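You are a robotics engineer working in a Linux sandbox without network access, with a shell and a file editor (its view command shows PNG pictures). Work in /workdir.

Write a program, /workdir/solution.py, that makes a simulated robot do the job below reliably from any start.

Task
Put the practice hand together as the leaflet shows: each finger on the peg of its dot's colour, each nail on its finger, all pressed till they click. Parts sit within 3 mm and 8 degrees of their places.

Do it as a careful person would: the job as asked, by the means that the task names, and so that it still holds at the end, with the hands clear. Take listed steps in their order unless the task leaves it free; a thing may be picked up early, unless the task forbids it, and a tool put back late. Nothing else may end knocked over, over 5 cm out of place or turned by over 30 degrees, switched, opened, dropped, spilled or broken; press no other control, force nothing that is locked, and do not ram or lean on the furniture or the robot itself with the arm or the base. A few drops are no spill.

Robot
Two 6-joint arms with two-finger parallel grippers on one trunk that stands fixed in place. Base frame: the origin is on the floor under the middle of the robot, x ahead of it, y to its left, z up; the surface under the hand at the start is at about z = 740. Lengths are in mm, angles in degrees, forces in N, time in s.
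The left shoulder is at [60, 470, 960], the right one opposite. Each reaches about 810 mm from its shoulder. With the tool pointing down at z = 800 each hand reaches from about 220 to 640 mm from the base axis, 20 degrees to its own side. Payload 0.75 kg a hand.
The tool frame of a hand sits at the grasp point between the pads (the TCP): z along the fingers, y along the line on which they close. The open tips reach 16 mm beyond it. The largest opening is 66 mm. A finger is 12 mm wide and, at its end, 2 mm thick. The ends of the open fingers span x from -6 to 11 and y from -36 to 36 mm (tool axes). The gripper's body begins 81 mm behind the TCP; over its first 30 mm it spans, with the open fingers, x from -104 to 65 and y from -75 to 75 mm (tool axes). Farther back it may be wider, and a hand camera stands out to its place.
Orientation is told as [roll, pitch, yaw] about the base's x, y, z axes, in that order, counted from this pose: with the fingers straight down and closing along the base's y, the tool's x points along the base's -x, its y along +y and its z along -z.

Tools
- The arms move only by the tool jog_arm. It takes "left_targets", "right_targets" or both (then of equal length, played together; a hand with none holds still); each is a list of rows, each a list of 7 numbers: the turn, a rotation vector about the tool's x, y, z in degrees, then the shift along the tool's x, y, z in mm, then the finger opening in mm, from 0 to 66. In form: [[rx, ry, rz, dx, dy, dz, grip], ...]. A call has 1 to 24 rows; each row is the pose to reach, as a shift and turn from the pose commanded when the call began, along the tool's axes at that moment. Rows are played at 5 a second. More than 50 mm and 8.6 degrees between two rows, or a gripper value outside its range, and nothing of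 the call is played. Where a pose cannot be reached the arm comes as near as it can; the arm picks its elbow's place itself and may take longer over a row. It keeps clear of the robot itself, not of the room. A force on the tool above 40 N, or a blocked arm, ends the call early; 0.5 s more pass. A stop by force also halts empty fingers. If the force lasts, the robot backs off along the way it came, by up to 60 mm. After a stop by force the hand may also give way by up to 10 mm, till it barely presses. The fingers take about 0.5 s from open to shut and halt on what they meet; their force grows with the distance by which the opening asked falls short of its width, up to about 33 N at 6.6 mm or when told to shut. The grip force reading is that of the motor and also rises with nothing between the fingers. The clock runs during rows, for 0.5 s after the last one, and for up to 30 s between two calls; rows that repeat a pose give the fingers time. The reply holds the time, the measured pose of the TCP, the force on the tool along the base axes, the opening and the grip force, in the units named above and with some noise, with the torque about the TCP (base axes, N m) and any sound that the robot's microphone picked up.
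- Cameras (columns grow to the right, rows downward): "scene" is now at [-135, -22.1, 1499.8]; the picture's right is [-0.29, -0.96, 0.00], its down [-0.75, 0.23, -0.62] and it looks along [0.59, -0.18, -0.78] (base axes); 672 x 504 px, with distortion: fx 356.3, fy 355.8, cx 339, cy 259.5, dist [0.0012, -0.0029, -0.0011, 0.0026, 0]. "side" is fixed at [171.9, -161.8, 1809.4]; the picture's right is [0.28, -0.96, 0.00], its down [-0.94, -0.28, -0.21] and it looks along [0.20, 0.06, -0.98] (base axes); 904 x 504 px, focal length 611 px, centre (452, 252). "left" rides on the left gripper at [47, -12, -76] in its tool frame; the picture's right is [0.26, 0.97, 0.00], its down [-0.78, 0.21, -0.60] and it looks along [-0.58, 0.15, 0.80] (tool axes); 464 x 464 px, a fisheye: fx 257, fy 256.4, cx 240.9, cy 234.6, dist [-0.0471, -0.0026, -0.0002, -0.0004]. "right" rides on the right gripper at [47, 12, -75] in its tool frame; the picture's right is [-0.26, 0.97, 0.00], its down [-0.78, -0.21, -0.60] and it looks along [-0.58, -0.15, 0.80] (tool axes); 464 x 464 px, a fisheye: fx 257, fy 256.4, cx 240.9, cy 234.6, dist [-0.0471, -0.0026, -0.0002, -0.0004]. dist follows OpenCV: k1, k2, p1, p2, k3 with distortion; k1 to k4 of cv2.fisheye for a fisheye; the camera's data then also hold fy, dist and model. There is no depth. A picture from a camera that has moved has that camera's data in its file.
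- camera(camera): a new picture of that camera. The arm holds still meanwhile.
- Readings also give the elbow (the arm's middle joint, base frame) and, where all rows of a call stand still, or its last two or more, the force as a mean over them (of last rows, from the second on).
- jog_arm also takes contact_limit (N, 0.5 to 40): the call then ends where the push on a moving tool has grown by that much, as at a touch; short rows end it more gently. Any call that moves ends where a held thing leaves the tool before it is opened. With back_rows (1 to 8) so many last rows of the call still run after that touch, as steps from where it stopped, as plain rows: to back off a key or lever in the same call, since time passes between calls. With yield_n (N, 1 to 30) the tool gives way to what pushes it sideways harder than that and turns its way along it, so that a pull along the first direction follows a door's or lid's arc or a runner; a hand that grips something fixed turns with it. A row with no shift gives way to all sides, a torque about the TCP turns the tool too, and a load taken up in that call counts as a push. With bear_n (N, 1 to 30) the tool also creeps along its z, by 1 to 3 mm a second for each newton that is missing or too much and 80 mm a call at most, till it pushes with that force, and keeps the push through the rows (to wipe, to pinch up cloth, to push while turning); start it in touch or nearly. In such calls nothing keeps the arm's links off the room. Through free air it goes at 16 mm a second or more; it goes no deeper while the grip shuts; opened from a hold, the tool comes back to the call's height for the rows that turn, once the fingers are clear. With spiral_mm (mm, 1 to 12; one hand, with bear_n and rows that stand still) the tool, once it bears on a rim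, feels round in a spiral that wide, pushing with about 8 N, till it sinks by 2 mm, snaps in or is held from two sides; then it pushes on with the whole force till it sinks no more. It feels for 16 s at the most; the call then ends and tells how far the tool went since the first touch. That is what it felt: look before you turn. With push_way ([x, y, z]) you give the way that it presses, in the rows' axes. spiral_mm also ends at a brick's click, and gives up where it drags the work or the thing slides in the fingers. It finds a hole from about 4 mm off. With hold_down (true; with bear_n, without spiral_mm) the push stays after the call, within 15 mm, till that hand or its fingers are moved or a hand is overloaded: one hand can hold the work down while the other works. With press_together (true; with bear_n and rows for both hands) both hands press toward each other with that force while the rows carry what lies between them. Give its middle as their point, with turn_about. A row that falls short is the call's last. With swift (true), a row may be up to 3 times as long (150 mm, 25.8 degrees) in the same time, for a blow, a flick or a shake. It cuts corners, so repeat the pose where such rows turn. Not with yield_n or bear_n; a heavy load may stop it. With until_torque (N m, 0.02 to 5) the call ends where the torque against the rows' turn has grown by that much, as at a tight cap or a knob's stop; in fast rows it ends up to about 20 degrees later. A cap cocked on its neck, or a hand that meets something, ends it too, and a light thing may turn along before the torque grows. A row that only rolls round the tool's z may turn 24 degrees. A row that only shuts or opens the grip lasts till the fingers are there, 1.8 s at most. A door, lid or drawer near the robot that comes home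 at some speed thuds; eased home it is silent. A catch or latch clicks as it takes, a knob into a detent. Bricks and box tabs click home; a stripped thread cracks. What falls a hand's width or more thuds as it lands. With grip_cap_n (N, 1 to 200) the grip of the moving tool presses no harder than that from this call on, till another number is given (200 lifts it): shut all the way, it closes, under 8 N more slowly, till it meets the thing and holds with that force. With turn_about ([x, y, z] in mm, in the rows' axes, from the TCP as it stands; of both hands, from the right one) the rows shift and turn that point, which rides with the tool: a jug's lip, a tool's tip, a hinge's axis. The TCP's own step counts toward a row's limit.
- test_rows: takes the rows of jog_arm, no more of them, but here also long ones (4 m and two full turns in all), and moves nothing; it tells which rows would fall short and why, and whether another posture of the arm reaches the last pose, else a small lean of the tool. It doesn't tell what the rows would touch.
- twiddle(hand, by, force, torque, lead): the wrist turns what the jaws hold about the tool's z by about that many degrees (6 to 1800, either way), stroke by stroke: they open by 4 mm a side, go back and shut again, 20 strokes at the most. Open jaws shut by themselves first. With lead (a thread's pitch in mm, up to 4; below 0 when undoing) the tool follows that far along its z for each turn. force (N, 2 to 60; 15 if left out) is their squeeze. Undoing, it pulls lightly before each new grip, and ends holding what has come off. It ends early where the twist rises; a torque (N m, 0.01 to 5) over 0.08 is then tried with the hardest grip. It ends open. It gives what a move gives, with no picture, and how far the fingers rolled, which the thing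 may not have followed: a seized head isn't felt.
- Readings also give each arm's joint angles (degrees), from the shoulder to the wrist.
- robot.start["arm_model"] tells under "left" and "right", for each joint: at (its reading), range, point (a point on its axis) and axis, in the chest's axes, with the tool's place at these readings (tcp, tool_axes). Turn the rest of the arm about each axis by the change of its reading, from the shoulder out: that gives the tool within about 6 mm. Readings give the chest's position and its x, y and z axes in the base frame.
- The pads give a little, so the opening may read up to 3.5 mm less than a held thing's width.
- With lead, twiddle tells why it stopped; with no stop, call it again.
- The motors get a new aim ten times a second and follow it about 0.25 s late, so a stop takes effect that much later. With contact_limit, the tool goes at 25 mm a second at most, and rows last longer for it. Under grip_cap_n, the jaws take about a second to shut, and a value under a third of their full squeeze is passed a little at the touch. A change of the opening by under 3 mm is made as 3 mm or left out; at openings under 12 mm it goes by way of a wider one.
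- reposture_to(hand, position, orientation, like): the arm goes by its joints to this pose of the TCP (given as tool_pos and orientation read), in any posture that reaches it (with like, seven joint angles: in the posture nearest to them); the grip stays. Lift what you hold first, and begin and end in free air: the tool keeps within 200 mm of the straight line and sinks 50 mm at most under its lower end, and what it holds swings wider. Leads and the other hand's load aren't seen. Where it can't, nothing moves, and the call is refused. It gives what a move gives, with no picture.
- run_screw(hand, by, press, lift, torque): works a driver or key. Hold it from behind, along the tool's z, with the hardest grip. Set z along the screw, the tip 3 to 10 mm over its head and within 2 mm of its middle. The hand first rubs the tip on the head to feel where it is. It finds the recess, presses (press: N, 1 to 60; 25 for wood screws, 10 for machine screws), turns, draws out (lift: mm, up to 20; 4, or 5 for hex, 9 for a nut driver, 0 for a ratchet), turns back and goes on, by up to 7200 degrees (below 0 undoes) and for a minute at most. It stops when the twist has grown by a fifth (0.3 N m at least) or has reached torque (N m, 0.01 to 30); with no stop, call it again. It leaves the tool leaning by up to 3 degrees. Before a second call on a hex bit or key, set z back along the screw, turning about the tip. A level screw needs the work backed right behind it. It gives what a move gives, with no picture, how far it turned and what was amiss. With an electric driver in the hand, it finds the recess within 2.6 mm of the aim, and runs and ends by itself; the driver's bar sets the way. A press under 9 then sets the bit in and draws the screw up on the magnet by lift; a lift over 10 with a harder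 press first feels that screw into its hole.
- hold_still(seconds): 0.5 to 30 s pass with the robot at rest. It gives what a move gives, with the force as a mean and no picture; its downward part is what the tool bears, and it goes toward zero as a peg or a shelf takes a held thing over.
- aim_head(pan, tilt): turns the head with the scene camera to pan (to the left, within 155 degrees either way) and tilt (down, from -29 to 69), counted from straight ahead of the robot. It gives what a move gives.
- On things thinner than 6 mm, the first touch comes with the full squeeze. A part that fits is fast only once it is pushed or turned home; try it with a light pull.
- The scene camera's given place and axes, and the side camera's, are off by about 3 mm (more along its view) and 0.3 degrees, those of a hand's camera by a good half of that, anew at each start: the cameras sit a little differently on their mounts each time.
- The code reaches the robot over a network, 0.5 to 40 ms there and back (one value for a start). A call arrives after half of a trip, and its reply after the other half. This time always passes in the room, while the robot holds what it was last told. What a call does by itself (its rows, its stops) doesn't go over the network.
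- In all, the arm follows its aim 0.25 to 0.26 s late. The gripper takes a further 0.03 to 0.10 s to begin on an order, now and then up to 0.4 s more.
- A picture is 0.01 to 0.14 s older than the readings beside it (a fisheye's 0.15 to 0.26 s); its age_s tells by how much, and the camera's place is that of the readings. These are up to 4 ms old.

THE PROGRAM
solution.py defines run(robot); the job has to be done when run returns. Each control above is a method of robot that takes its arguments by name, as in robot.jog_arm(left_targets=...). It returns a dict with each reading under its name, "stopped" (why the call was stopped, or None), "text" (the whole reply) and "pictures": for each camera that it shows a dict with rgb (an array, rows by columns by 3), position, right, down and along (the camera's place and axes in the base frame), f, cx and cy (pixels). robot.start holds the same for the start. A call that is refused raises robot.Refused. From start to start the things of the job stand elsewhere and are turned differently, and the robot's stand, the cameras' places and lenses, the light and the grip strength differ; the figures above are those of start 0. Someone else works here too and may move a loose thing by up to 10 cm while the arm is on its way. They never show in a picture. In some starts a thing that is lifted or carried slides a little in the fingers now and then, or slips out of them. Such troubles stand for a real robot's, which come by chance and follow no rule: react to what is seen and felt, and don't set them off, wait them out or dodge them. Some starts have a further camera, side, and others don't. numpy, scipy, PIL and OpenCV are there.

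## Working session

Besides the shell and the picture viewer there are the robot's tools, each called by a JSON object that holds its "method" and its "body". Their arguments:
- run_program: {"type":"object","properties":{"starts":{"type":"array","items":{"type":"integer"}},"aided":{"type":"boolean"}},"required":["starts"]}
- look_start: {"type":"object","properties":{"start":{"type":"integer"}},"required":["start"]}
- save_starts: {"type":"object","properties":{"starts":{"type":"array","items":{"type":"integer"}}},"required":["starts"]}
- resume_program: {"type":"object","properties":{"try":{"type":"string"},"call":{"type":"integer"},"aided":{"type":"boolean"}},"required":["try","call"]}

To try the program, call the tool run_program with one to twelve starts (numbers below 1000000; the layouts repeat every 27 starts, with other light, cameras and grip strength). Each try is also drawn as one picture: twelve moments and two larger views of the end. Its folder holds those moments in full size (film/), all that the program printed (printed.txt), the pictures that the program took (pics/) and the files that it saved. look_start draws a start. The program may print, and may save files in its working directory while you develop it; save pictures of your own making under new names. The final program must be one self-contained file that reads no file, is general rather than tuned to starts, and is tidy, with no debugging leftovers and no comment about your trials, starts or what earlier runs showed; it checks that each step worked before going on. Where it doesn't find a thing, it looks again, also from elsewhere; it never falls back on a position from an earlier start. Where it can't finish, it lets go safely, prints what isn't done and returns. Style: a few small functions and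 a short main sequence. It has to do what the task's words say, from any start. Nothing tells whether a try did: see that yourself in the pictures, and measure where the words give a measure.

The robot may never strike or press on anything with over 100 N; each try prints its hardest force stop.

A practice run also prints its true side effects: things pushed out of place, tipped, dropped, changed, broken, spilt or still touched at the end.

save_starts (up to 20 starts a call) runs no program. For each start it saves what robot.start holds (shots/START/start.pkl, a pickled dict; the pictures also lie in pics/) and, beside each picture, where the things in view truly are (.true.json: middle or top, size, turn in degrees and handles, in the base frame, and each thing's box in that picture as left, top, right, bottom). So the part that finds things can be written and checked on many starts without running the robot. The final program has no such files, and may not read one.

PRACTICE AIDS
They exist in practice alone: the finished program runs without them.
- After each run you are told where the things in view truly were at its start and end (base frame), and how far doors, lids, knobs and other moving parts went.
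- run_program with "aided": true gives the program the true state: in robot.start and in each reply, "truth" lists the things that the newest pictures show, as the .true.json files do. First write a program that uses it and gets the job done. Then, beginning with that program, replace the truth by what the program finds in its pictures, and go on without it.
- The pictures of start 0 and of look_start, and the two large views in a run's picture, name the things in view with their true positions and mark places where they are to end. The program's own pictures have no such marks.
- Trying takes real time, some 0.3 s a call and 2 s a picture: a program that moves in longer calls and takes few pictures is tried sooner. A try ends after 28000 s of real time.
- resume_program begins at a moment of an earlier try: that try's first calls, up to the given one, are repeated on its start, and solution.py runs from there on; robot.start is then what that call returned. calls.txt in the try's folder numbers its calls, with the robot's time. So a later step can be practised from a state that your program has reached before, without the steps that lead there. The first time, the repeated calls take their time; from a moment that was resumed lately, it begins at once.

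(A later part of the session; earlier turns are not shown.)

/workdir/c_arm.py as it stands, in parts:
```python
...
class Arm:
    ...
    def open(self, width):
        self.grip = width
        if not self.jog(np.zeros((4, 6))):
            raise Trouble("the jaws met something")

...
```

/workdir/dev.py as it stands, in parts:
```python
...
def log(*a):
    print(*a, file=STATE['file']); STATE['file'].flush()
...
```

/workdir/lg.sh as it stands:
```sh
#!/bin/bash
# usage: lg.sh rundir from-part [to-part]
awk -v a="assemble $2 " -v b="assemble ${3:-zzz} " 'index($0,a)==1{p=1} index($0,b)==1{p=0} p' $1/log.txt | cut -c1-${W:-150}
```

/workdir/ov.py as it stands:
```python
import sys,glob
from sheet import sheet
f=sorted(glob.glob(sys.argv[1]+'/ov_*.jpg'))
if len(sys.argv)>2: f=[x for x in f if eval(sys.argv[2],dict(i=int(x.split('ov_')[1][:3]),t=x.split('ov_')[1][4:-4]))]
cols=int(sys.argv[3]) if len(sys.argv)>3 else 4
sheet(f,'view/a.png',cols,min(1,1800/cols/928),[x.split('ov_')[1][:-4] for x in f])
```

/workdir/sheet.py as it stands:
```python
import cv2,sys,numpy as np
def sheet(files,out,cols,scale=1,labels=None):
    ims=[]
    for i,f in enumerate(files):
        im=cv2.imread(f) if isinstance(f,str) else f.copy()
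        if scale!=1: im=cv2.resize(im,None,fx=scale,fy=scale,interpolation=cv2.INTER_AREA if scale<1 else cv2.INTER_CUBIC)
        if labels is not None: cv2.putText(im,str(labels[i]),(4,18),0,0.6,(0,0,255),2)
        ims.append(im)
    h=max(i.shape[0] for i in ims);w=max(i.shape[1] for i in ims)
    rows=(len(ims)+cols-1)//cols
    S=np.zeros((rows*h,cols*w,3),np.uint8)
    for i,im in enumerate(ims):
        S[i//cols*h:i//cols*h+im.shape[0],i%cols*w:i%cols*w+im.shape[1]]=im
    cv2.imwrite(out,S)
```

View /workdir/view/a.png

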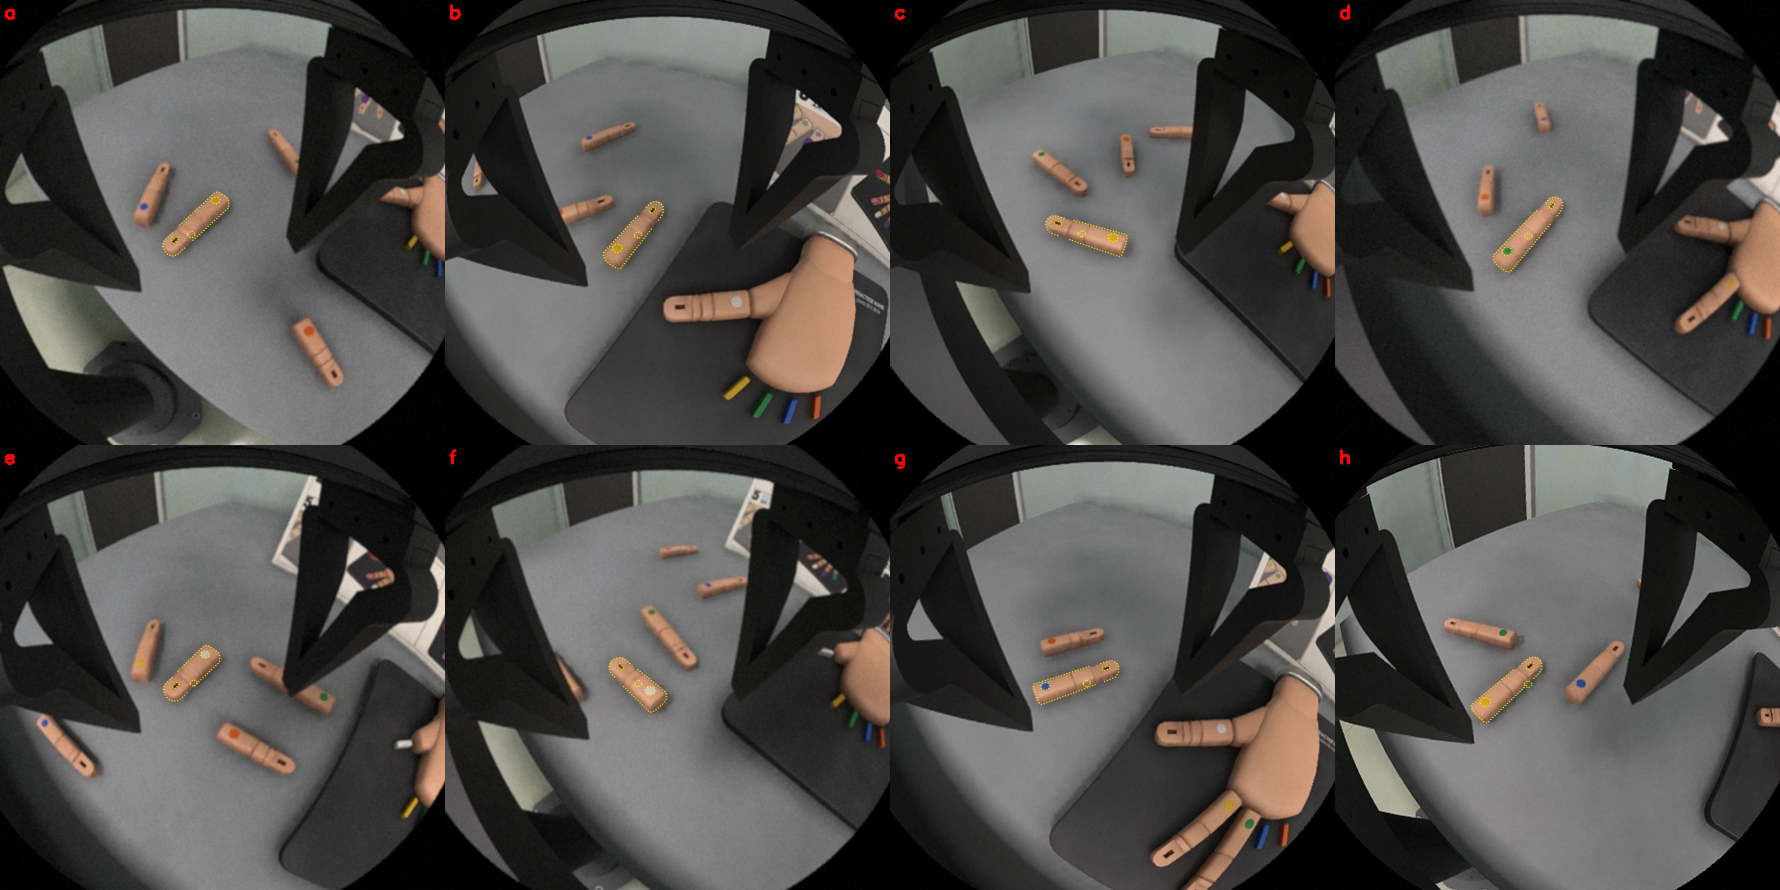

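```bash
cd /workdir && W=200 ./lg.sh runs/053_start2053 white pink | grep -v " mv " | sed -n 8,48p; python3 ov.py runs/053_start2053 "89<=i<=92 or 97<=i<=98" 3
```

```text
   width 14.8 off [-0.79  0.22  0.    0.03 -0.06 -0.01]
lower_into_place white call 424 clock 803.2 real 677
       425 ['move', 'move'] [327.1, -298.4, 820.5] F [-1.1, -0.5, 0.3] w 0.0 ['stopped in row 10 (right hand): the held thing left the tool; the commanded pose is now the measured']
TROUBLE it slipped out of the jaws call 426
   rectangle 250 0.26 [ 368. -250.  740.    0.    0.    0.]
   [86] survey base 0.91 n235 [ 0.52 -0.5   0.01 -0.   -0.01 -0.05]
   rectangle 52 0.48 [ 395.9  -505.81  740.      0.      0.     36.  ]
is_in_place white call 431 clock 813.7 real 685
   [87] find_hand base 0.93 n476 [ 2.02  0.45 -1.26  0.   -0.03 -0.1 ]
   [87] find_hand base 0.93 n476 [ 0.   -0.   -0.    0.   -0.03 -0.  ]
   [87] find_play other 0.97 n68 [-0.11  0.09 -0.01  0.   -0.    0.22]
   [87] is_in_place white 0.47 n40 [-0.06  0.42 -0.24  0.    0.03 -0.6 ]
   -> False clicks 5 of 5 askew [-0.  0.] []
fetch white call 433 clock 819.1 real 689
locate white call 433 clock 819.1 real 689
  look_at [ 324.74 -298.15] right
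   [88] look other 0.50 n8 [0. 0. 0. 0. 0. 0.]
  look_at [ 334. -362.] right
   [89] look other 0.50 n8 [0. 0. 0. 0. 0. 0.]
examine white call 437 clock 830.4 real 704
   fits [(34, -180), (32, -180), (16, 179), (16, 43)]
  look_at [ 335.51 -361.85] right
   [90] look other 0.50 n10 [0. 0. 0. 0. 0. 0.]
   [90] find_hand base 0.92 n309 [-0.08  0.04  1.02 -0.09 -0.09  0.01]
   [90] find_hand base 0.92 n309 [ 0.   -0.01  0.05 -0.07 -0.08  0.01]
   [90] examine other 0.74 n47 [ 0.  0. -0.  0.  0. -0.]
   at [ 329.1 -362.6  758.2 -180.     0.  -168. ] []
   at [ 329.1 -362.6  758.2 -180.     0.  -168. ] []
plan_relay white call 439 clock 834.9 real 707
   plan right cost 3.5 tool [ 336.1 -371.7  766.8   -0.    45.   -78. ] open 37.3 release [349.5 -44.8 758.4   0.  -45.  150. ] lie [344.6 -36.2 748.1 -90.   -0.   60. ]
pick_up white right call 439 clock 834.9 real 708
   [91] refit other 0.97 n61 [ 1.68 -0.53 -0.19  0.03  0.01  1.28]
   [91] refit other 0.98 n61 [-0.08  0.17  0.36  1.55 -0.22  0.4 ]
   [92] refit other 0.99 n70 [ 0.68 -0.57  0.23  0.03 -0.01 -3.49]
   [92] refit other 0.99 n71 [-0.11  0.19  0.52  1.46 -0.31  0.22]
take_hold right call 444 clock 845.2 real 714
       451 ['move', 'move'] [339.6, -376.5, 769.3] F [-1.1, 0.2, -0.4] w 37.7 ['stopped in row 9 (right hand): the force on the tool passed its limit at 40 N (the readings are from']
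TROUBLE the right arm met something call 452
   rectangle 250 0.26 [ 368. -250.  740.    0.    0.    0.]
   [93] survey base 0.90 n235 [ 0.5  -0.51  0.01 -0.   -0.01 -0.04]
   rectangle 52 0.45 [ 395.9  -505.81  740.      0.      0.     36.  ]
```

View /workdir/view/a.png

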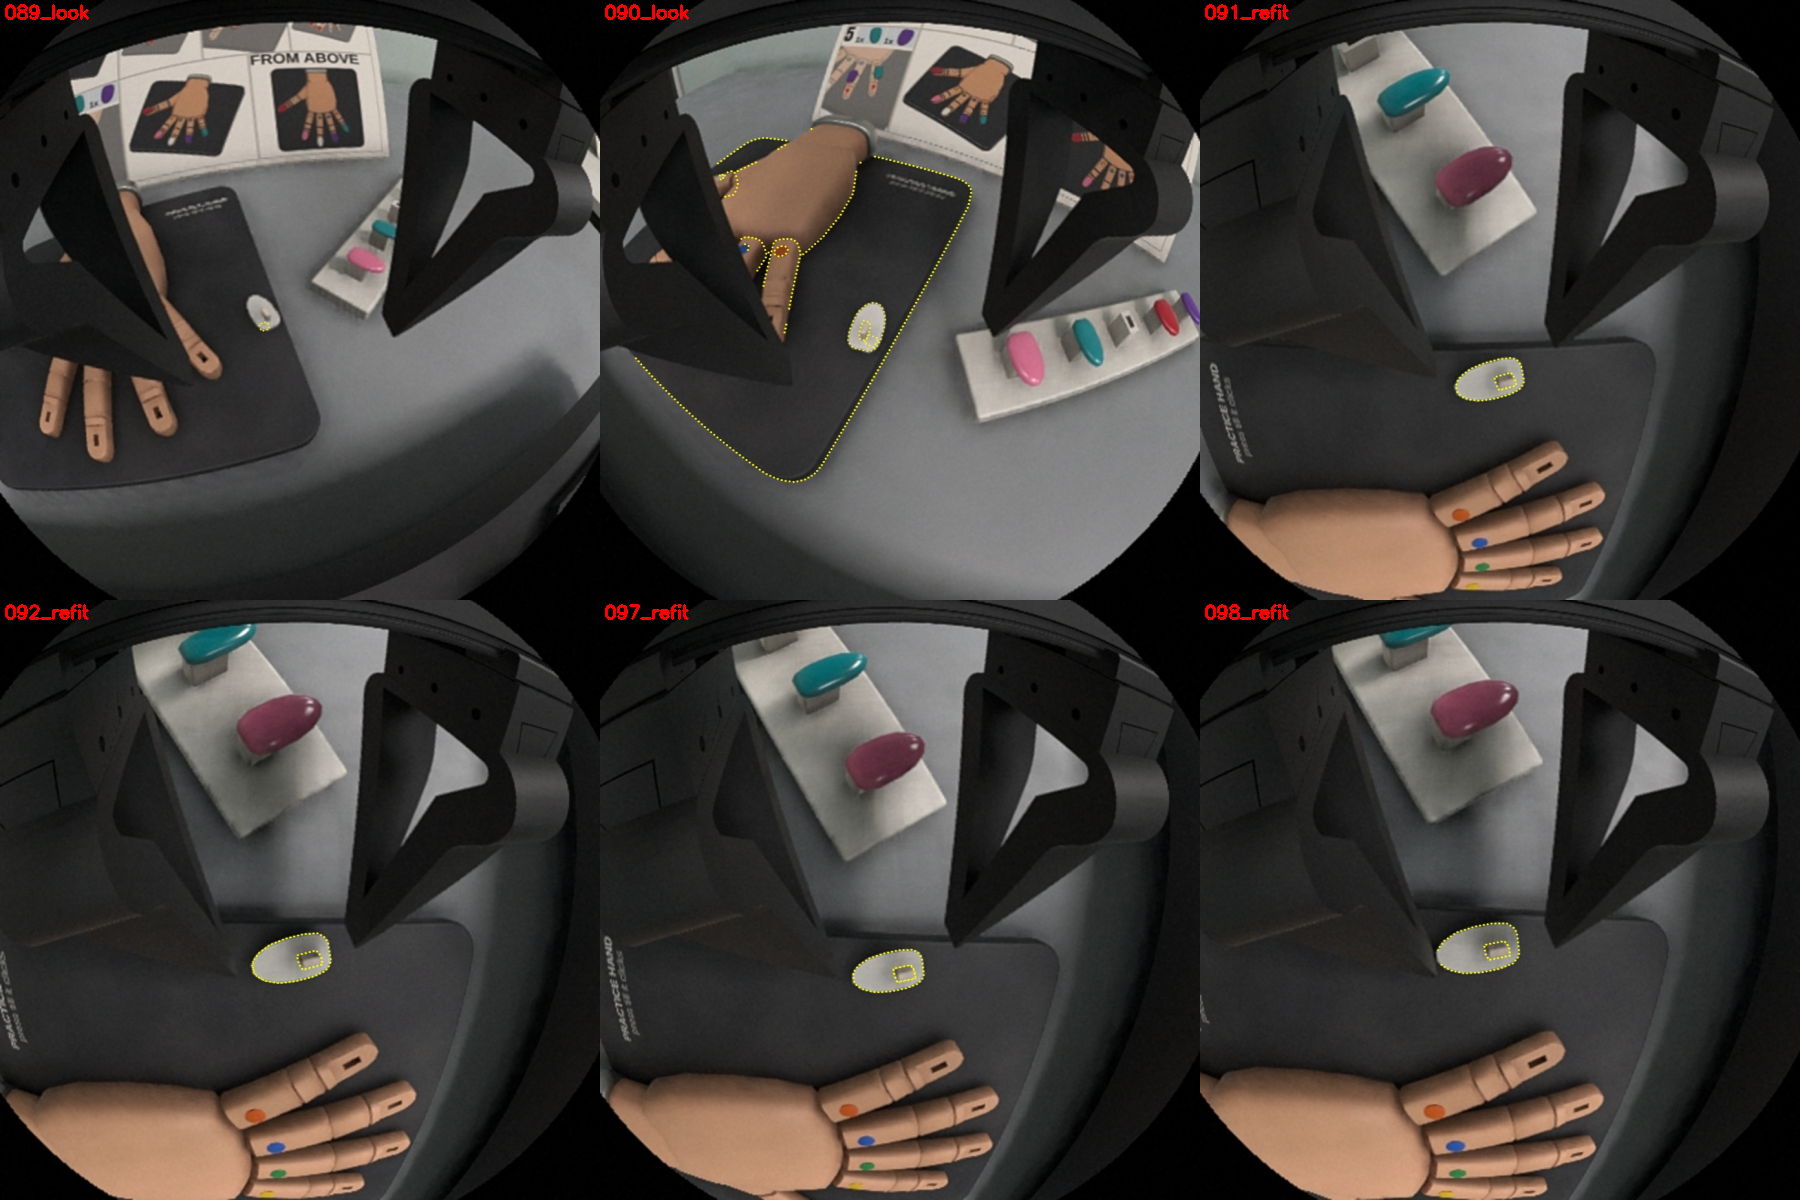

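```bash
cd /workdir && cat > v41.py <<'E'
import re,glob,numpy as np,collections
seqs=[]
for d in sorted(glob.glob('runs/04[6-9]_start*')+glob.glob('runs/05[0-9]_start*')):
    cur=[];ctx=''
    for l in open(d+'/log.txt'):
        m=re.match(r'\s+mv creep . miss \[([^\]]*)\]',l)
        if m: cur.append(np.linalg.norm(np.array(m.group(1).split(),float)*(1,1,.6)))
        else:
            if cur and not l.startswith('       '+'x'): seqs.append((d,ctx,cur,l.strip()[:50])); cur=[]
            if not l.startswith(' '): ctx=l.split(' call')[0]
print(len(seqs))
for k in range(6):
    v=np.array([s[2][k] for s in seqs if len(s[2])>k]); print(k,len(v),np.percentile(v,[50,90,99,99.9,100]).round(1))
for s in seqs:
    if len(s[2])>1 and max(s[2][1:])>3.5 or s[2][0]>6: print(s[0][5:],s[1],np.round(s[2],1),s[3])
E
python3 v41.py
```

```text
4552
0 4552 [ 1.   2.3  4.5  7.3 19.5]
1 3328 [0.9 2.  4.  6.1 9.6]
2 2310 [0.9 2.  3.7 5.3 7.5]
3 1648 [0.8 1.9 3.4 5.5 7.7]
4 744 [0.9 2.  3.7 5.9 7.4]
5 315 [1.  2.2 4.3 7.  7.7]
046_start2000 put_down middle left [1.6 3.7 0.5] mv put_down l miss [0.25 0.23 0.36] st 513 want [0
046_start2000 take_hold right [2.6 4.  2.1 0.8] mv take_hold r miss [1.29 2.83 0.82] st 559 want [
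046_start2000 press_home white [4.1 2.5 3.6 3.4 2.3 1.7 0.3] mv press_home r miss [1.07 0.76 1.22] st 454 want 
046_start2000 lower_into_place pink [2.8 3.9 3.2 3.7 2.9 0.9 2.8] [104] sight pink 0.97 n35 [-0.03 -0.02  0.22 -0.02
046_start2000 press_home pink [5.5 1.7 4.4 1. ] mv press_home r miss [0.83 0.47 2.15] st 498 want 
046_start2000 take_hold right [4.5 3.7 2.4 2.7 1.6 2.6 2.6] TROUBLE the jaws do not get round it call 559
046_start2000 take_hold right [3.8 4.5 2.5 1.9 0.4] mv take_hold r miss [-1.86 -0.34 -1.07] st 286 wan
046_start2001 take_hold right [5.1 4.  2.1 1.9 0.6] mv take_hold r miss [1.58 0.62 1.77] st 553 want [
046_start2002 press_home white [5.7 4.3 1.8 2.1 2.1 1.1] mv press_home r miss [0.62 0.19 2.09] st 386 want 
046_start2002 lower_into_place red [2.7 6.2 2.4 2.  1.7 3.  1. ] [110] sight red 0.97 n40 [-0.07  0.07  0.13 -0.02 
046_start2002 lower_into_place red [5.2 3.9 2.6 1.2 1.3 2.1 1.8] [113] sight red 0.97 n40 [ 0.05 -0.06  0.    0.   
046_start2003 press_home white [3.6 3.6 0.6] mv press_home r miss [-0.03 -0.05  0.75] st 355 wa
046_start2003 lower_into_place red [1.5 1.7 2.9 1.1 3.5 1.7 1.7] [183] sight red 0.97 n40 [-0.07  0.11  0.13  0.02 
046_start2003 take_hold right [3.7 4.7 2.9 3.3 3.8 3.5 2.8] TROUBLE the jaws do not get round it call 782
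046_start2003 take_hold right [3.1 4.3 1.9 2.  1.2] mv take_hold r miss [-0.97  0.3  -1.57] st 420 wan
046_start2004 lower_into_place red [1.8 3.5 1.9 0.4] [97] sight red 1.00 n39 [-0.05  0.06  0.13 -0.06  
046_start2004 lower_into_place red [4.7 3.9 2.4 1.6 0.7] [99] sight red 1.00 n39 [-0.07  0.05  0.08 -0.09  
046_start2004 press_home red [6.4 1.1 0.6] mv press_home r miss [-0.95 -0.99 -0.11] st 489 wa
046_start2005 take_hold right [1.2 4.1 1.9 0.9] mv take_hold r miss [ 0.54 -0.33 -0.11] st 579 wan
046_start2005 press_home white [4.5 2.5 3.9 1.7 3.  1.6 1.5] mv press_home r miss [0.98 1.41 1.76] st 416 want 
046_start2005 press_home red [2.9 1.9 3.9 1.7 2.2 2.6 1.1] mv press_home r miss [0.04 0.18 0.4 ] st 552 want 
046_start2006 press_home red [8.9 6.  3.9 5.5 1.5] mv press_home r miss [1.84 1.93 2.58] st 518 want 
046_start2007 take_hold right [7.1 7.  4.4 2.2 2.6 2.4 7. ] TROUBLE the jaws do not get round it call 131
046_start2007 put_down index right [6.3 1. ] mv put_down r miss [ 0.64  0.09 -0.92] st 532 want
046_start2007 press_home white [5.6 4.  4.1 1. ] mv press_home r miss [0.78 0.47 1.51] st 421 want 
046_start2007 lower_into_place red [6.7 1.7 1.4 2.7 2.5 0.9 1.3] [107] sight red 1.00 n41 [ 0.   -0.02 -0.   -0.03 
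046_start2008 take_hold right [1.8 3.8 2.8 1.3] mv take_hold r miss [1.82 1.71 0.72] st 569 want [
046_start2009 take_hold right [2.2 5.3 1.3 0.9] mv take_hold r miss [ 0.12  0.43 -0.3 ] st 560 wan
046_start2009 take_hold right [1.3 2.9 3.7 2.3 1.6 1.8 0.8] mv take_hold r miss [1.81 1.   1.72] st 560 want [
046_start2010 put_down pink right [2.7 4.3 2.3 2.9 1.6] mv put_down r miss [-1.37  1.55 -2.62] st 536 want
046_start2010 take_hold right [1.9 1.9 4.1 2.  0.8] mv take_hold r miss [2.31 0.41 2.8 ] st 384 want [
046_start2010 lower_into_place red [2.  4.2 1.4 1.9 1.3 0.7] [124] sight red 1.00 n39 [-0.02 -0.01  0.07 -0.05 
046_start2010 take_hold right [4.8 3.8 3.4 3.1 3.1 1.8 3.2] TROUBLE the jaws do not get round it call 692
047_start2000 lower_into_place white [8.1 5.6 2.1 1.6 1.  1.4 0.2] [85] sight white 1.00 n35 [-0.03  0.01  0.12  0.04
047_start2003 take_hold right [1.3 4.  1.3 2.7 2.2 0.9] mv take_hold r miss [-1.41  0.    0.45] st 573 wan
047_start2007 press_home thumb [1.7 1.  4.3 0.4] mv press_home r miss [-0.91 -1.49 -0.49] st 545 wa
047_start2007 press_home pink [5.9 4.7 2.3 2.1 0.4] mv press_home r miss [0.62 1.06 0.36] st 463 want 
047_start2012 lower_into_place red [1.5 5.  0.6] [102] sight red 1.00 n40 [-0.12  0.04 -0.04  0.01 
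047_start2012 press_home teal [4.7 4.2 3.7 2.  0.7] mv press_home r miss [2.56 1.22 2.02] st 438 want 
047_start2013 take_hold right [1.2 1.4 4.3 2.  0.4] mv take_hold r miss [-0.75 -0.74  0.01] st 559 wan
047_start2013 put_down ring right [2.5 4.4 2.2 1.5] mv put_down r miss [ 0.41 -0.83  2.48] st 570 want
047_start2013 lower_into_place red [1.5 1.6 1.  2.9 2.1 2.4 4.3 1.2 1. ] [106] sight red 1.00 n39 [-0.03 -0.01  0.06 -0.03 
047_start2014 take_hold right [1.  1.2 1.4 3.5 2.2 1.5 1.7] mv take_hold r miss [1.27 1.6  1.66] st 559 want [
047_start2016 press_home white [5.4 4.  1.4 1.4 1.1] mv press_home r miss [0.47 0.94 0.68] st 318 want 
047_start2018 lower_into_place red [5.1 1.8 2.4 2.  1.7 3.9 2.2 1.  0.6] [104] sight red 1.00 n39 [ 0.02 -0.06  0.04  0.04 
047_start2019 lower_into_place red [3.6 3.4 1.8 1.1 3.7 0.6] [107] sight red 0.97 n36 [ 0.04 -0.06  0.03 -0.06 
048_start2023 put_down ring left [2.1 1.6 2.3 4.  0.6] mv put_down l miss [-0.14  1.42 -0.75] st 568 want
048_start2025 lower_into_place red [2.5 3.1 2.5 3.3 5.4 3.3 1.4 0.6] [111] sight red 1.00 n42 [-0.07 -0.    0.14 -0.05 
048_start2027 press_home pink [6.7 3.3 2.8 0.2] mv press_home r miss [2.05 2.03 0.07] st 497 want 
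048_start2027 lower_into_place red [5.7 2.6 4.1 2.5 1.3] [109] sight red 1.00 n38 [-0.13  0.07  0.02  0.02 
048_start2027 lower_into_place red [1.9 1.3 4.3 2.7 1.8 3.4 1.  3.7 1. ] [110] sight red 1.00 n38 [-0.03  0.06  0.04  0.07 
048_start2027 lower_into_place red [1.6 4.7 2.3 4.8 2.9 1.1 2.1 4.1 1.8 2.9] [114] sight red 0.95 n38 [-0.1  -0.02  0.14  0.02 
048_start2027 lower_into_place red [2.2 2.5 2.3 2.9 2.4 2.4 3.1 1.9 3.6 1.7 0.6] [115] sight red 1.00 n38 [-0.   -0.02  0.05  0.01 
048_start2027 lower_into_place red [0.9 1.7 1.8 1.7 3.5 2.7 0.7] [116] sight red 0.97 n38 [-0.03  0.03  0.13 -0.01 
048_start2027 press_home red [6.9 0.8 0.9 2.6 1.7 2.4 0.9] mv press_home r miss [0.74 0.11 0.44] st 589 want 
048_start2027 lower_into_place teal [2.9 4.7 1.  1.6 0.7] [124] sight teal 1.00 n33 [-0.03  0.    0.17 -0.  
048_start2027 lower_into_place teal [1.7 4.7 3.1 2.1 1.1 1.  1.3 0.4] [125] sight teal 0.97 n33 [-0.04 -0.    0.08  0.01
048_start2030 put_down thumb right [4.1 4.2 5.3 5.3 4.4 4.8 2. ] mv put_down r miss [-1.67  2.25  2.41] st 552 want
048_start2030 lower_into_place red [1.7 0.6 4.  1.2 1.4 1.5 0.7] [115] sight red 0.97 n40 [-0.05  0.03  0.09 -0.06 
049_start2000 take_hold right [2.1 1.2 3.8 1. ] mv take_hold r miss [ 0.78 -0.05 -2.24] st 553 wan
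049_start2000 pinch [4.5 4.5 4.3 4.4 4.3 4.4 4.5 5.  4.2 1.5 2.1 0.9] let_go right call 595 clock 1098.8 real 1182
049_start2003 put_down thumb right [5.4 5.4 5.3 5.5 5.4 5.4 5.4 5.4 5.2 5.3 5.2 5.1] mv put_down r miss [ 4.    0.78 10.55] st 502 want
049_start2026 put_down middle left [6.9 1.8 3.2 1.3] mv put_down l miss [ 0.98 -0.94 -0.23] st 509 want
049_start2026 take_hold left [5.1 3.2 3.1 1.8 4.4 2.2 6.5 3.7 0.6] mv take_hold l miss [-0.9   0.73 -4.72] st 581 wan
050_start2027 lower_into_place red [1.6 0.7 0.5 0.6 1.2 1.6 1.2 3.5 2.4 2.6 3.9 1.4] [151] sight red 1.00 n37 [-0.03 -0.09 -0.08 -0.01 
050_start2028 put_down index left [1.4 3.7 2.5 2.1 2. ] mv put_down l miss [-0.63  0.67 -1.  ] st 573 want
050_start2028 take_hold right [2.8 1.5 3.7 0.6] mv take_hold r miss [0.32 0.58 0.32] st 419 want [
050_start2029 put_down little right [1.  1.2 1.1 3.7 2.6 1.3] mv put_down r miss [ 0.05 -0.63  0.19] st 550 want
050_start2029 press_home red [2.1 5.3 1.6 1. ] mv press_home r miss [-0.53  3.08  1.06] st 520 wa
051_start2027 take_hold left [1.  1.7 0.7 1.5 1.9 1.8 2.1 5.7 1.2] mv take_hold l miss [ 0.49 -1.4   0.67] st 510 wan
051_start2027 lower_into_place red [1.2 0.9 2.2 1.7 2.2 2.3 4.1 2.6 1.1] [115] sight red 1.00 n40 [-0.05  0.01  0.06 -0.04 
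051_start2027 press_home red [2.4 1.  6.8 0.6] mv press_home r miss [0.31 0.69 0.18] st 590 want 
051_start2032 put_down ring left [3.8 3.7 3.5 3.4 3.4 3.4 3.4 3.4 3.3 3.1 3.1 3.5] mv put_down l miss [-0.98 -2.89  7.69] st 556 want
051_start2032 put_down little left [3.  4.6 3.  3.4 0.7] mv put_down l miss [ 6.1   3.03 -0.51] st 536 want
051_start2033 take_hold right [2.9 4.7 1.2 0.3] mv take_hold r miss [0.45 1.3  1.1 ] st 559 want [
051_start2035 take_hold right [2.6 1.6 4.1 2.5 1.5 0.9] mv take_hold r miss [ 0.77 -0.13 -0.99] st 561 wan
051_start2035 put_down ring right [2.8 3.6 1.4 0.8] mv put_down r miss [-0.54 -0.74  0.3 ] st 511 want
051_start2039 lower_into_place purple [2.2 0.6 1.  4.2 0.3] [116] sight purple 1.00 n37 [-0.16  0.1   0.14  0.
051_start2040 take_hold left [3.1 1.7 3.6 1. ] mv take_hold l miss [-1.54  1.2  -1.5 ] st 573 wan
051_start2042 put_down thumb left [2.2 1.9 3.8 1.4] mv put_down l miss [ 0.86 -2.38  1.26] st 526 want
051_start2042 take_hold right [2.1 4.6 0.6] mv take_hold r miss [1.24 2.37 2.23] st 554 want [
051_start2042 lower_into_place red [2.  3.9 1.2 1. ] [104] sight red 1.00 n41 [-0.06  0.04  0.11 -0.03 
052_start2035 take_hold right [0.7 1.2 3.6 0.2] mv take_hold r miss [-0.6  -0.36 -0.91] st 560 wan
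052_start2044 take_hold right [2.6 2.5 3.6 1. ] mv take_hold r miss [-0.32  0.44  0.38] st 544 wan
052_start2048 take_hold left [1.4 1.5 4.2 1.2 3.  1.7 1.6] mv take_hold l miss [-0.5   0.4   0.27] st 576 wan
052_start2051 take_hold right [2.4 5.1 1.6 3.2 2.  1.6 3.7 1.2] mv take_hold r miss [ 0.27 -0.01 -0.9 ] st 581 wan
053_start2053 take_hold right [7.4 7.5 7.5 7.7 7.4 7.7] 451 ['move', 'move'] [339.6, -376.5, 769.3] F [-1.
053_start2054 put_down ring left [2.2 4.6 1.6 3.4 1.9] mv put_down l miss [-0.74  0.    0.69] st 534 want
053_start2055 take_hold right [0.8 1.9 3.8 0.8] mv take_hold r miss [ 0.2  -0.17  0.7 ] st 545 wan
053_start2057 take_hold right [1.3 1.1 2.  1.3 3.8 0.4] mv take_hold r miss [2.1  1.51 2.78] st 583 want [
053_start2057 take_hold right [19.5] 349 ['move', 'move'] [353.0, -649.8, 751.4] F [-0.
053_start2057 take_hold right [9.7 9.6] 369 ['move', 'move'] [345.1, -645.4, 753.0] F [-0.
053_start2057 put_down thumb right [3.4 4.2 2.6 1.6 0.3] mv put_down r miss [-0.84  0.14 -0.94] st 333 want
053_start2057 take_hold right [1.5 4.  0.9 2.2 1.1] mv take_hold r miss [ 1.96 -1.17  1.27] st 226 wan
053_start2057 take_hold right [2.  1.2 4.4 0.5] mv take_hold r miss [ 0.05 -1.19  1.47] st 582 wan
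```

```bash
cd /workdir && cat > v42.py <<'E'
import re,glob,numpy as np,collections
for d in sorted(glob.glob('runs/04[6-9]_start*')+glob.glob('runs/05[0-9]_start*')):
    cur=[];ctx=''
    for l in open(d+'/log.txt'):
        m=re.match(r'\s+mv creep . miss \[([^\]]*)\]',l)
        if m: cur.append(np.array(m.group(1).split(),float))
        else:
            if len(cur)>1:
                c=np.array(cur); n=np.linalg.norm(c*(1,1,.6),axis=1); s=np.linalg.norm(np.diff(c,axis=0),axis=1)
                if ((n[1:]>2.5)&(s<.6)).any(): print(d[5:],ctx,n.round(1),s.round(1))
            cur=[]
            if not l.startswith(' '): ctx=l.split(' call')[0]
E
python3 v42.py; W=220 ./lg.sh runs/051_start2032 ring little | grep -A16 "^put_down" | cut -c1-150 | head -40; W=220 ./lg.sh runs/053_start2054 thumb | grep -B6 -A3 "passed its" | cut -c1-200
```

```text
046_start2000 take_hold right [4.5 3.7 2.4 2.7 1.6 2.6 2.6] [2.5 1.7 0.6 1.3 1.  0. ]
046_start2000 lower_into_place red [2.4 1.  0.9 3.  3.  2.8 0.5] [2.4 2.4 3.2 8.8 0.6 3.5]
046_start2003 press_home white [3.6 3.6 0.6] [0.4 3.9]
046_start2003 take_hold right [3.7 4.7 2.9 3.3 3.8 3.5 2.8] [3.1 1.8 1.1 1.6 0.3 0.8]
046_start2008 lower_into_place little [2.9 2.8 1.5 0.9] [0.2 5.6 1.2]
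046_start2008 take_hold right [4.2 2.8 2.9 2.1 2.  1.7 0.8] [1.9 0.2 1.2 0.3 0.4 0.9]
047_start2007 lower_into_place red [1.2 0.8 2.7 3.  2.7 1.5 0.9] [1.  2.3 2.4 0.6 3.  1.9]
047_start2007 lower_into_place purple [3.2 3.  2.5 2.3 1.6 1.  0.8] [0.3 1.6 0.7 1.3 0.9 0.4]
047_start2016 lower_into_place red [3.1 1.1 2.7 2.9 1. ] [3.  2.5 0.3 2.7]
048_start2026 take_hold right [2.7 2.6 2.2 1.2 0.7] [0.6 0.4 1.1 1.5]
048_start2027 lower_into_place red [3.1 3. ] [0.2]
049_start2000 pinch [4.5 4.5 4.3 4.4 4.3 4.4 4.5 5.  4.2 1.5 2.1 0.9] [ 0.2  0.2  0.3  0.2  0.2 13.6  1.4  2.   4.6  1.6  3.3]
049_start2003 put_down thumb right [5.4 5.4 5.3 5.5 5.4 5.4 5.4 5.4 5.2 5.3 5.2 5.1] [1.9 0.2 0.2 0.1 0.1 0.1 0.  0.2 0.1 0.1 0.2]
051_start2032 put_down ring left [3.8 3.7 3.5 3.4 3.4 3.4 3.4 3.4 3.3 3.1 3.1 3.5] [0.3 0.3 0.1 0.  0.1 0.1 0.1 0.2 0.2 0.1 0.5]
053_start2053 take_hold right [7.4 7.5 7.5 7.7 7.4 7.7] [0.3 0.2 0.8 1.4 1.1]
053_start2057 take_hold right [9.7 9.6] [0.4]
put_down ring left call 217 clock 385.5 real 300
         mv travel l miss [-0.75 -4.39  5.37] st 557 want [25.24 -4.86  6.09] short [-0.29  0.14  0.82 -0.04 -0.46 -0.2 ] trim [-0.02 -0.07  0.11  0.0
         mv creep l miss [-2.13 -2.63  2.99] st 556 want [-0.29  2.08  1.06] short [-0.31  0.57 -0.53 -0.07  0.56  0.29] trim [-0.08  0.07 -0.01  0.07
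         mv creep l miss [-1.79 -2.66  2.99] st 556 want [-0.31  0.57 -0.53] short [-0.31  0.24  0.13  0.02 -0.1  -0.14] trim [-0.14  0.12  0.01  0.07
         mv creep l miss [-1.48 -2.62  3.03] st 556 want [-0.31  0.24  0.13] short [-0.16  0.14  0.34 -0.31 -0.29  0.05] trim [-0.17  0.15  0.08  0.07
         mv creep l miss [-1.37 -2.62  2.93] st 556 want [-0.16  0.14  0.34] short [-0.15  0.12  0.36 -0.31 -0.28  0.16] trim [-0.2   0.17  0.15  0.01
         mv creep l miss [-1.34 -2.61  2.91] st 556 want [-0.15  0.12  0.36] short [-0.18  0.17  0.27 -0.22 -0.18  0.09] trim [-0.24  0.21  0.21 -0.04
         mv creep l miss [-1.27 -2.62  2.89] st 556 want [-0.18  0.17  0.27] short [-0.22  0.33 -0.07 -0.1   0.19  0.1 ] trim [-0.28  0.27  0.19 -0.06
         mv creep l miss [-1.18 -2.69  2.89] st 556 want [-0.22  0.33 -0.07] short [-0.24  0.23  0.14 -0.04  0.    0.06] trim [-0.33  0.32  0.19 -0.06
         mv creep l miss [-1.13 -2.74  2.89] st 556 want [-0.24  0.23  0.14] short [-0.24  0.01  0.58 -0.01 -0.44  0.05] trim [-0.38  0.32  0.34 -0.06
         mv creep l miss [-1.1  -2.56  2.91] st 556 want [-0.24  0.01  0.58] short [-0.15  0.34 -0.09 -0.25  0.22  0.03] trim [-0.41  0.32  0.32 -0.06
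         mv creep l miss [-0.91 -2.43  2.91] st 556 want [-0.15  0.34 -0.09] short [-0.15  0.27  0.07 -0.19  0.05 -0.19] trim [-0.44  0.37  0.32 -0.09
         mv creep l miss [-0.88 -2.42  2.79] st 556 want [-0.15  0.27  0.07] short [-0.18  0.3  -0.03 -0.09  0.17 -0.26] trim [-0.47  0.43  0.32 -0.11
         mv creep l miss [-1.08 -2.92  2.69] st 556 want [-0.18  0.3  -0.03] short [-0.22  0.22  0.12 -0.1   0.11 -0.1 ] trim [-0.52  0.48  0.32 -0.11
         mv put_down l miss [-0.98 -2.89  7.69] st 556 want [-0.22  0.73  0.12] short [-0.23  0.65  0.28 -0.04 -0.57 -0.03] trim [-0.52  0.48  0.32 -0
         mv put_down l miss [-0.    0.03 -0.  ] st 556 want [ 0.01  0.03 -0.05] short [ 0.    0.01 -0.01 -0.    0.01  0.  ] trim [-0.52  0.48  0.32 -0
         mv put_down l miss [ 4.34  3.79 -0.55] st 557 want [-0.   -2.89 -0.4 ] short [ 0.5   0.1  -0.31  0.25  0.15 -0.09] trim [-0.52  0.5   0.26 -0
         mv creep r miss [0.39 0.54 0.26] st 585 want [-1.78 -1.85  4.02] short [ 0.02  0.11 -0.17 -0.1   0.3   0.25] trim [ 0.   -0.22  0.35 -0.05 -0.06 -0.04] slack [ 0.12  0.07 -0.19  0.11  0.11  0
         mv press_home r miss [ 0.58 -0.45  0.42] st 585 want [ 0.02  0.43 -0.02] short [ 0.02 -0.05  0.18  0.15 -0.16  0.18] trim [ 0.   -0.22  0.35 -0.05 -0.06 -0.04] slack [ 0.12  0.07 -0.19  0.11 
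       86 ['press', 'press_home'] [497.4, -88.5, 786.1] F [-4.8, -5.5, 11.2] w 0.0 
       87 ['press', 'press_home'] [497.5, -88.7, 786.0] F [3.8, 3.4, 17.4] w 0.0 
       88 ['press', 'press_home'] [497.7, -88.7, 786.0] F [0.4, 0.4, 23.1] w 0.0 
       89 ['press', 'press_home'] [497.7, -88.8, 786.0] F [-3.9, -3.2, 25.3] w 0.0 
       90 ['press', 'press_home'] [498.2, -88.4, 785.5] F [-2.9, -2.3, -0.2] w 0.0 ['heard: snap', 'stopped in row 4 (right hand): the force on the tool passed its limit at 41 N (the readings are from
       91 ['relax', 'press'] [498.1, -88.5, 785.3] F [4.7, 3.8, -0.9] w 0.0 
       92 ['press', 'press_home'] [498.0, -88.5, 785.4] F [3.4, 3.9, -0.1] w 0.0 
         mv rise r miss [-0.1  -0.39 -0.2 ] st 585 want [ 0.   -0.63 -0.31] short [ 0.01  0.24 -0.52  0.02  0.38  0.02] trim [ 0.   -0.22  0.35 -0.05 -0.06 -0.04] slack [ 0.12  0.07 -0.19  0.11  0.11 
```

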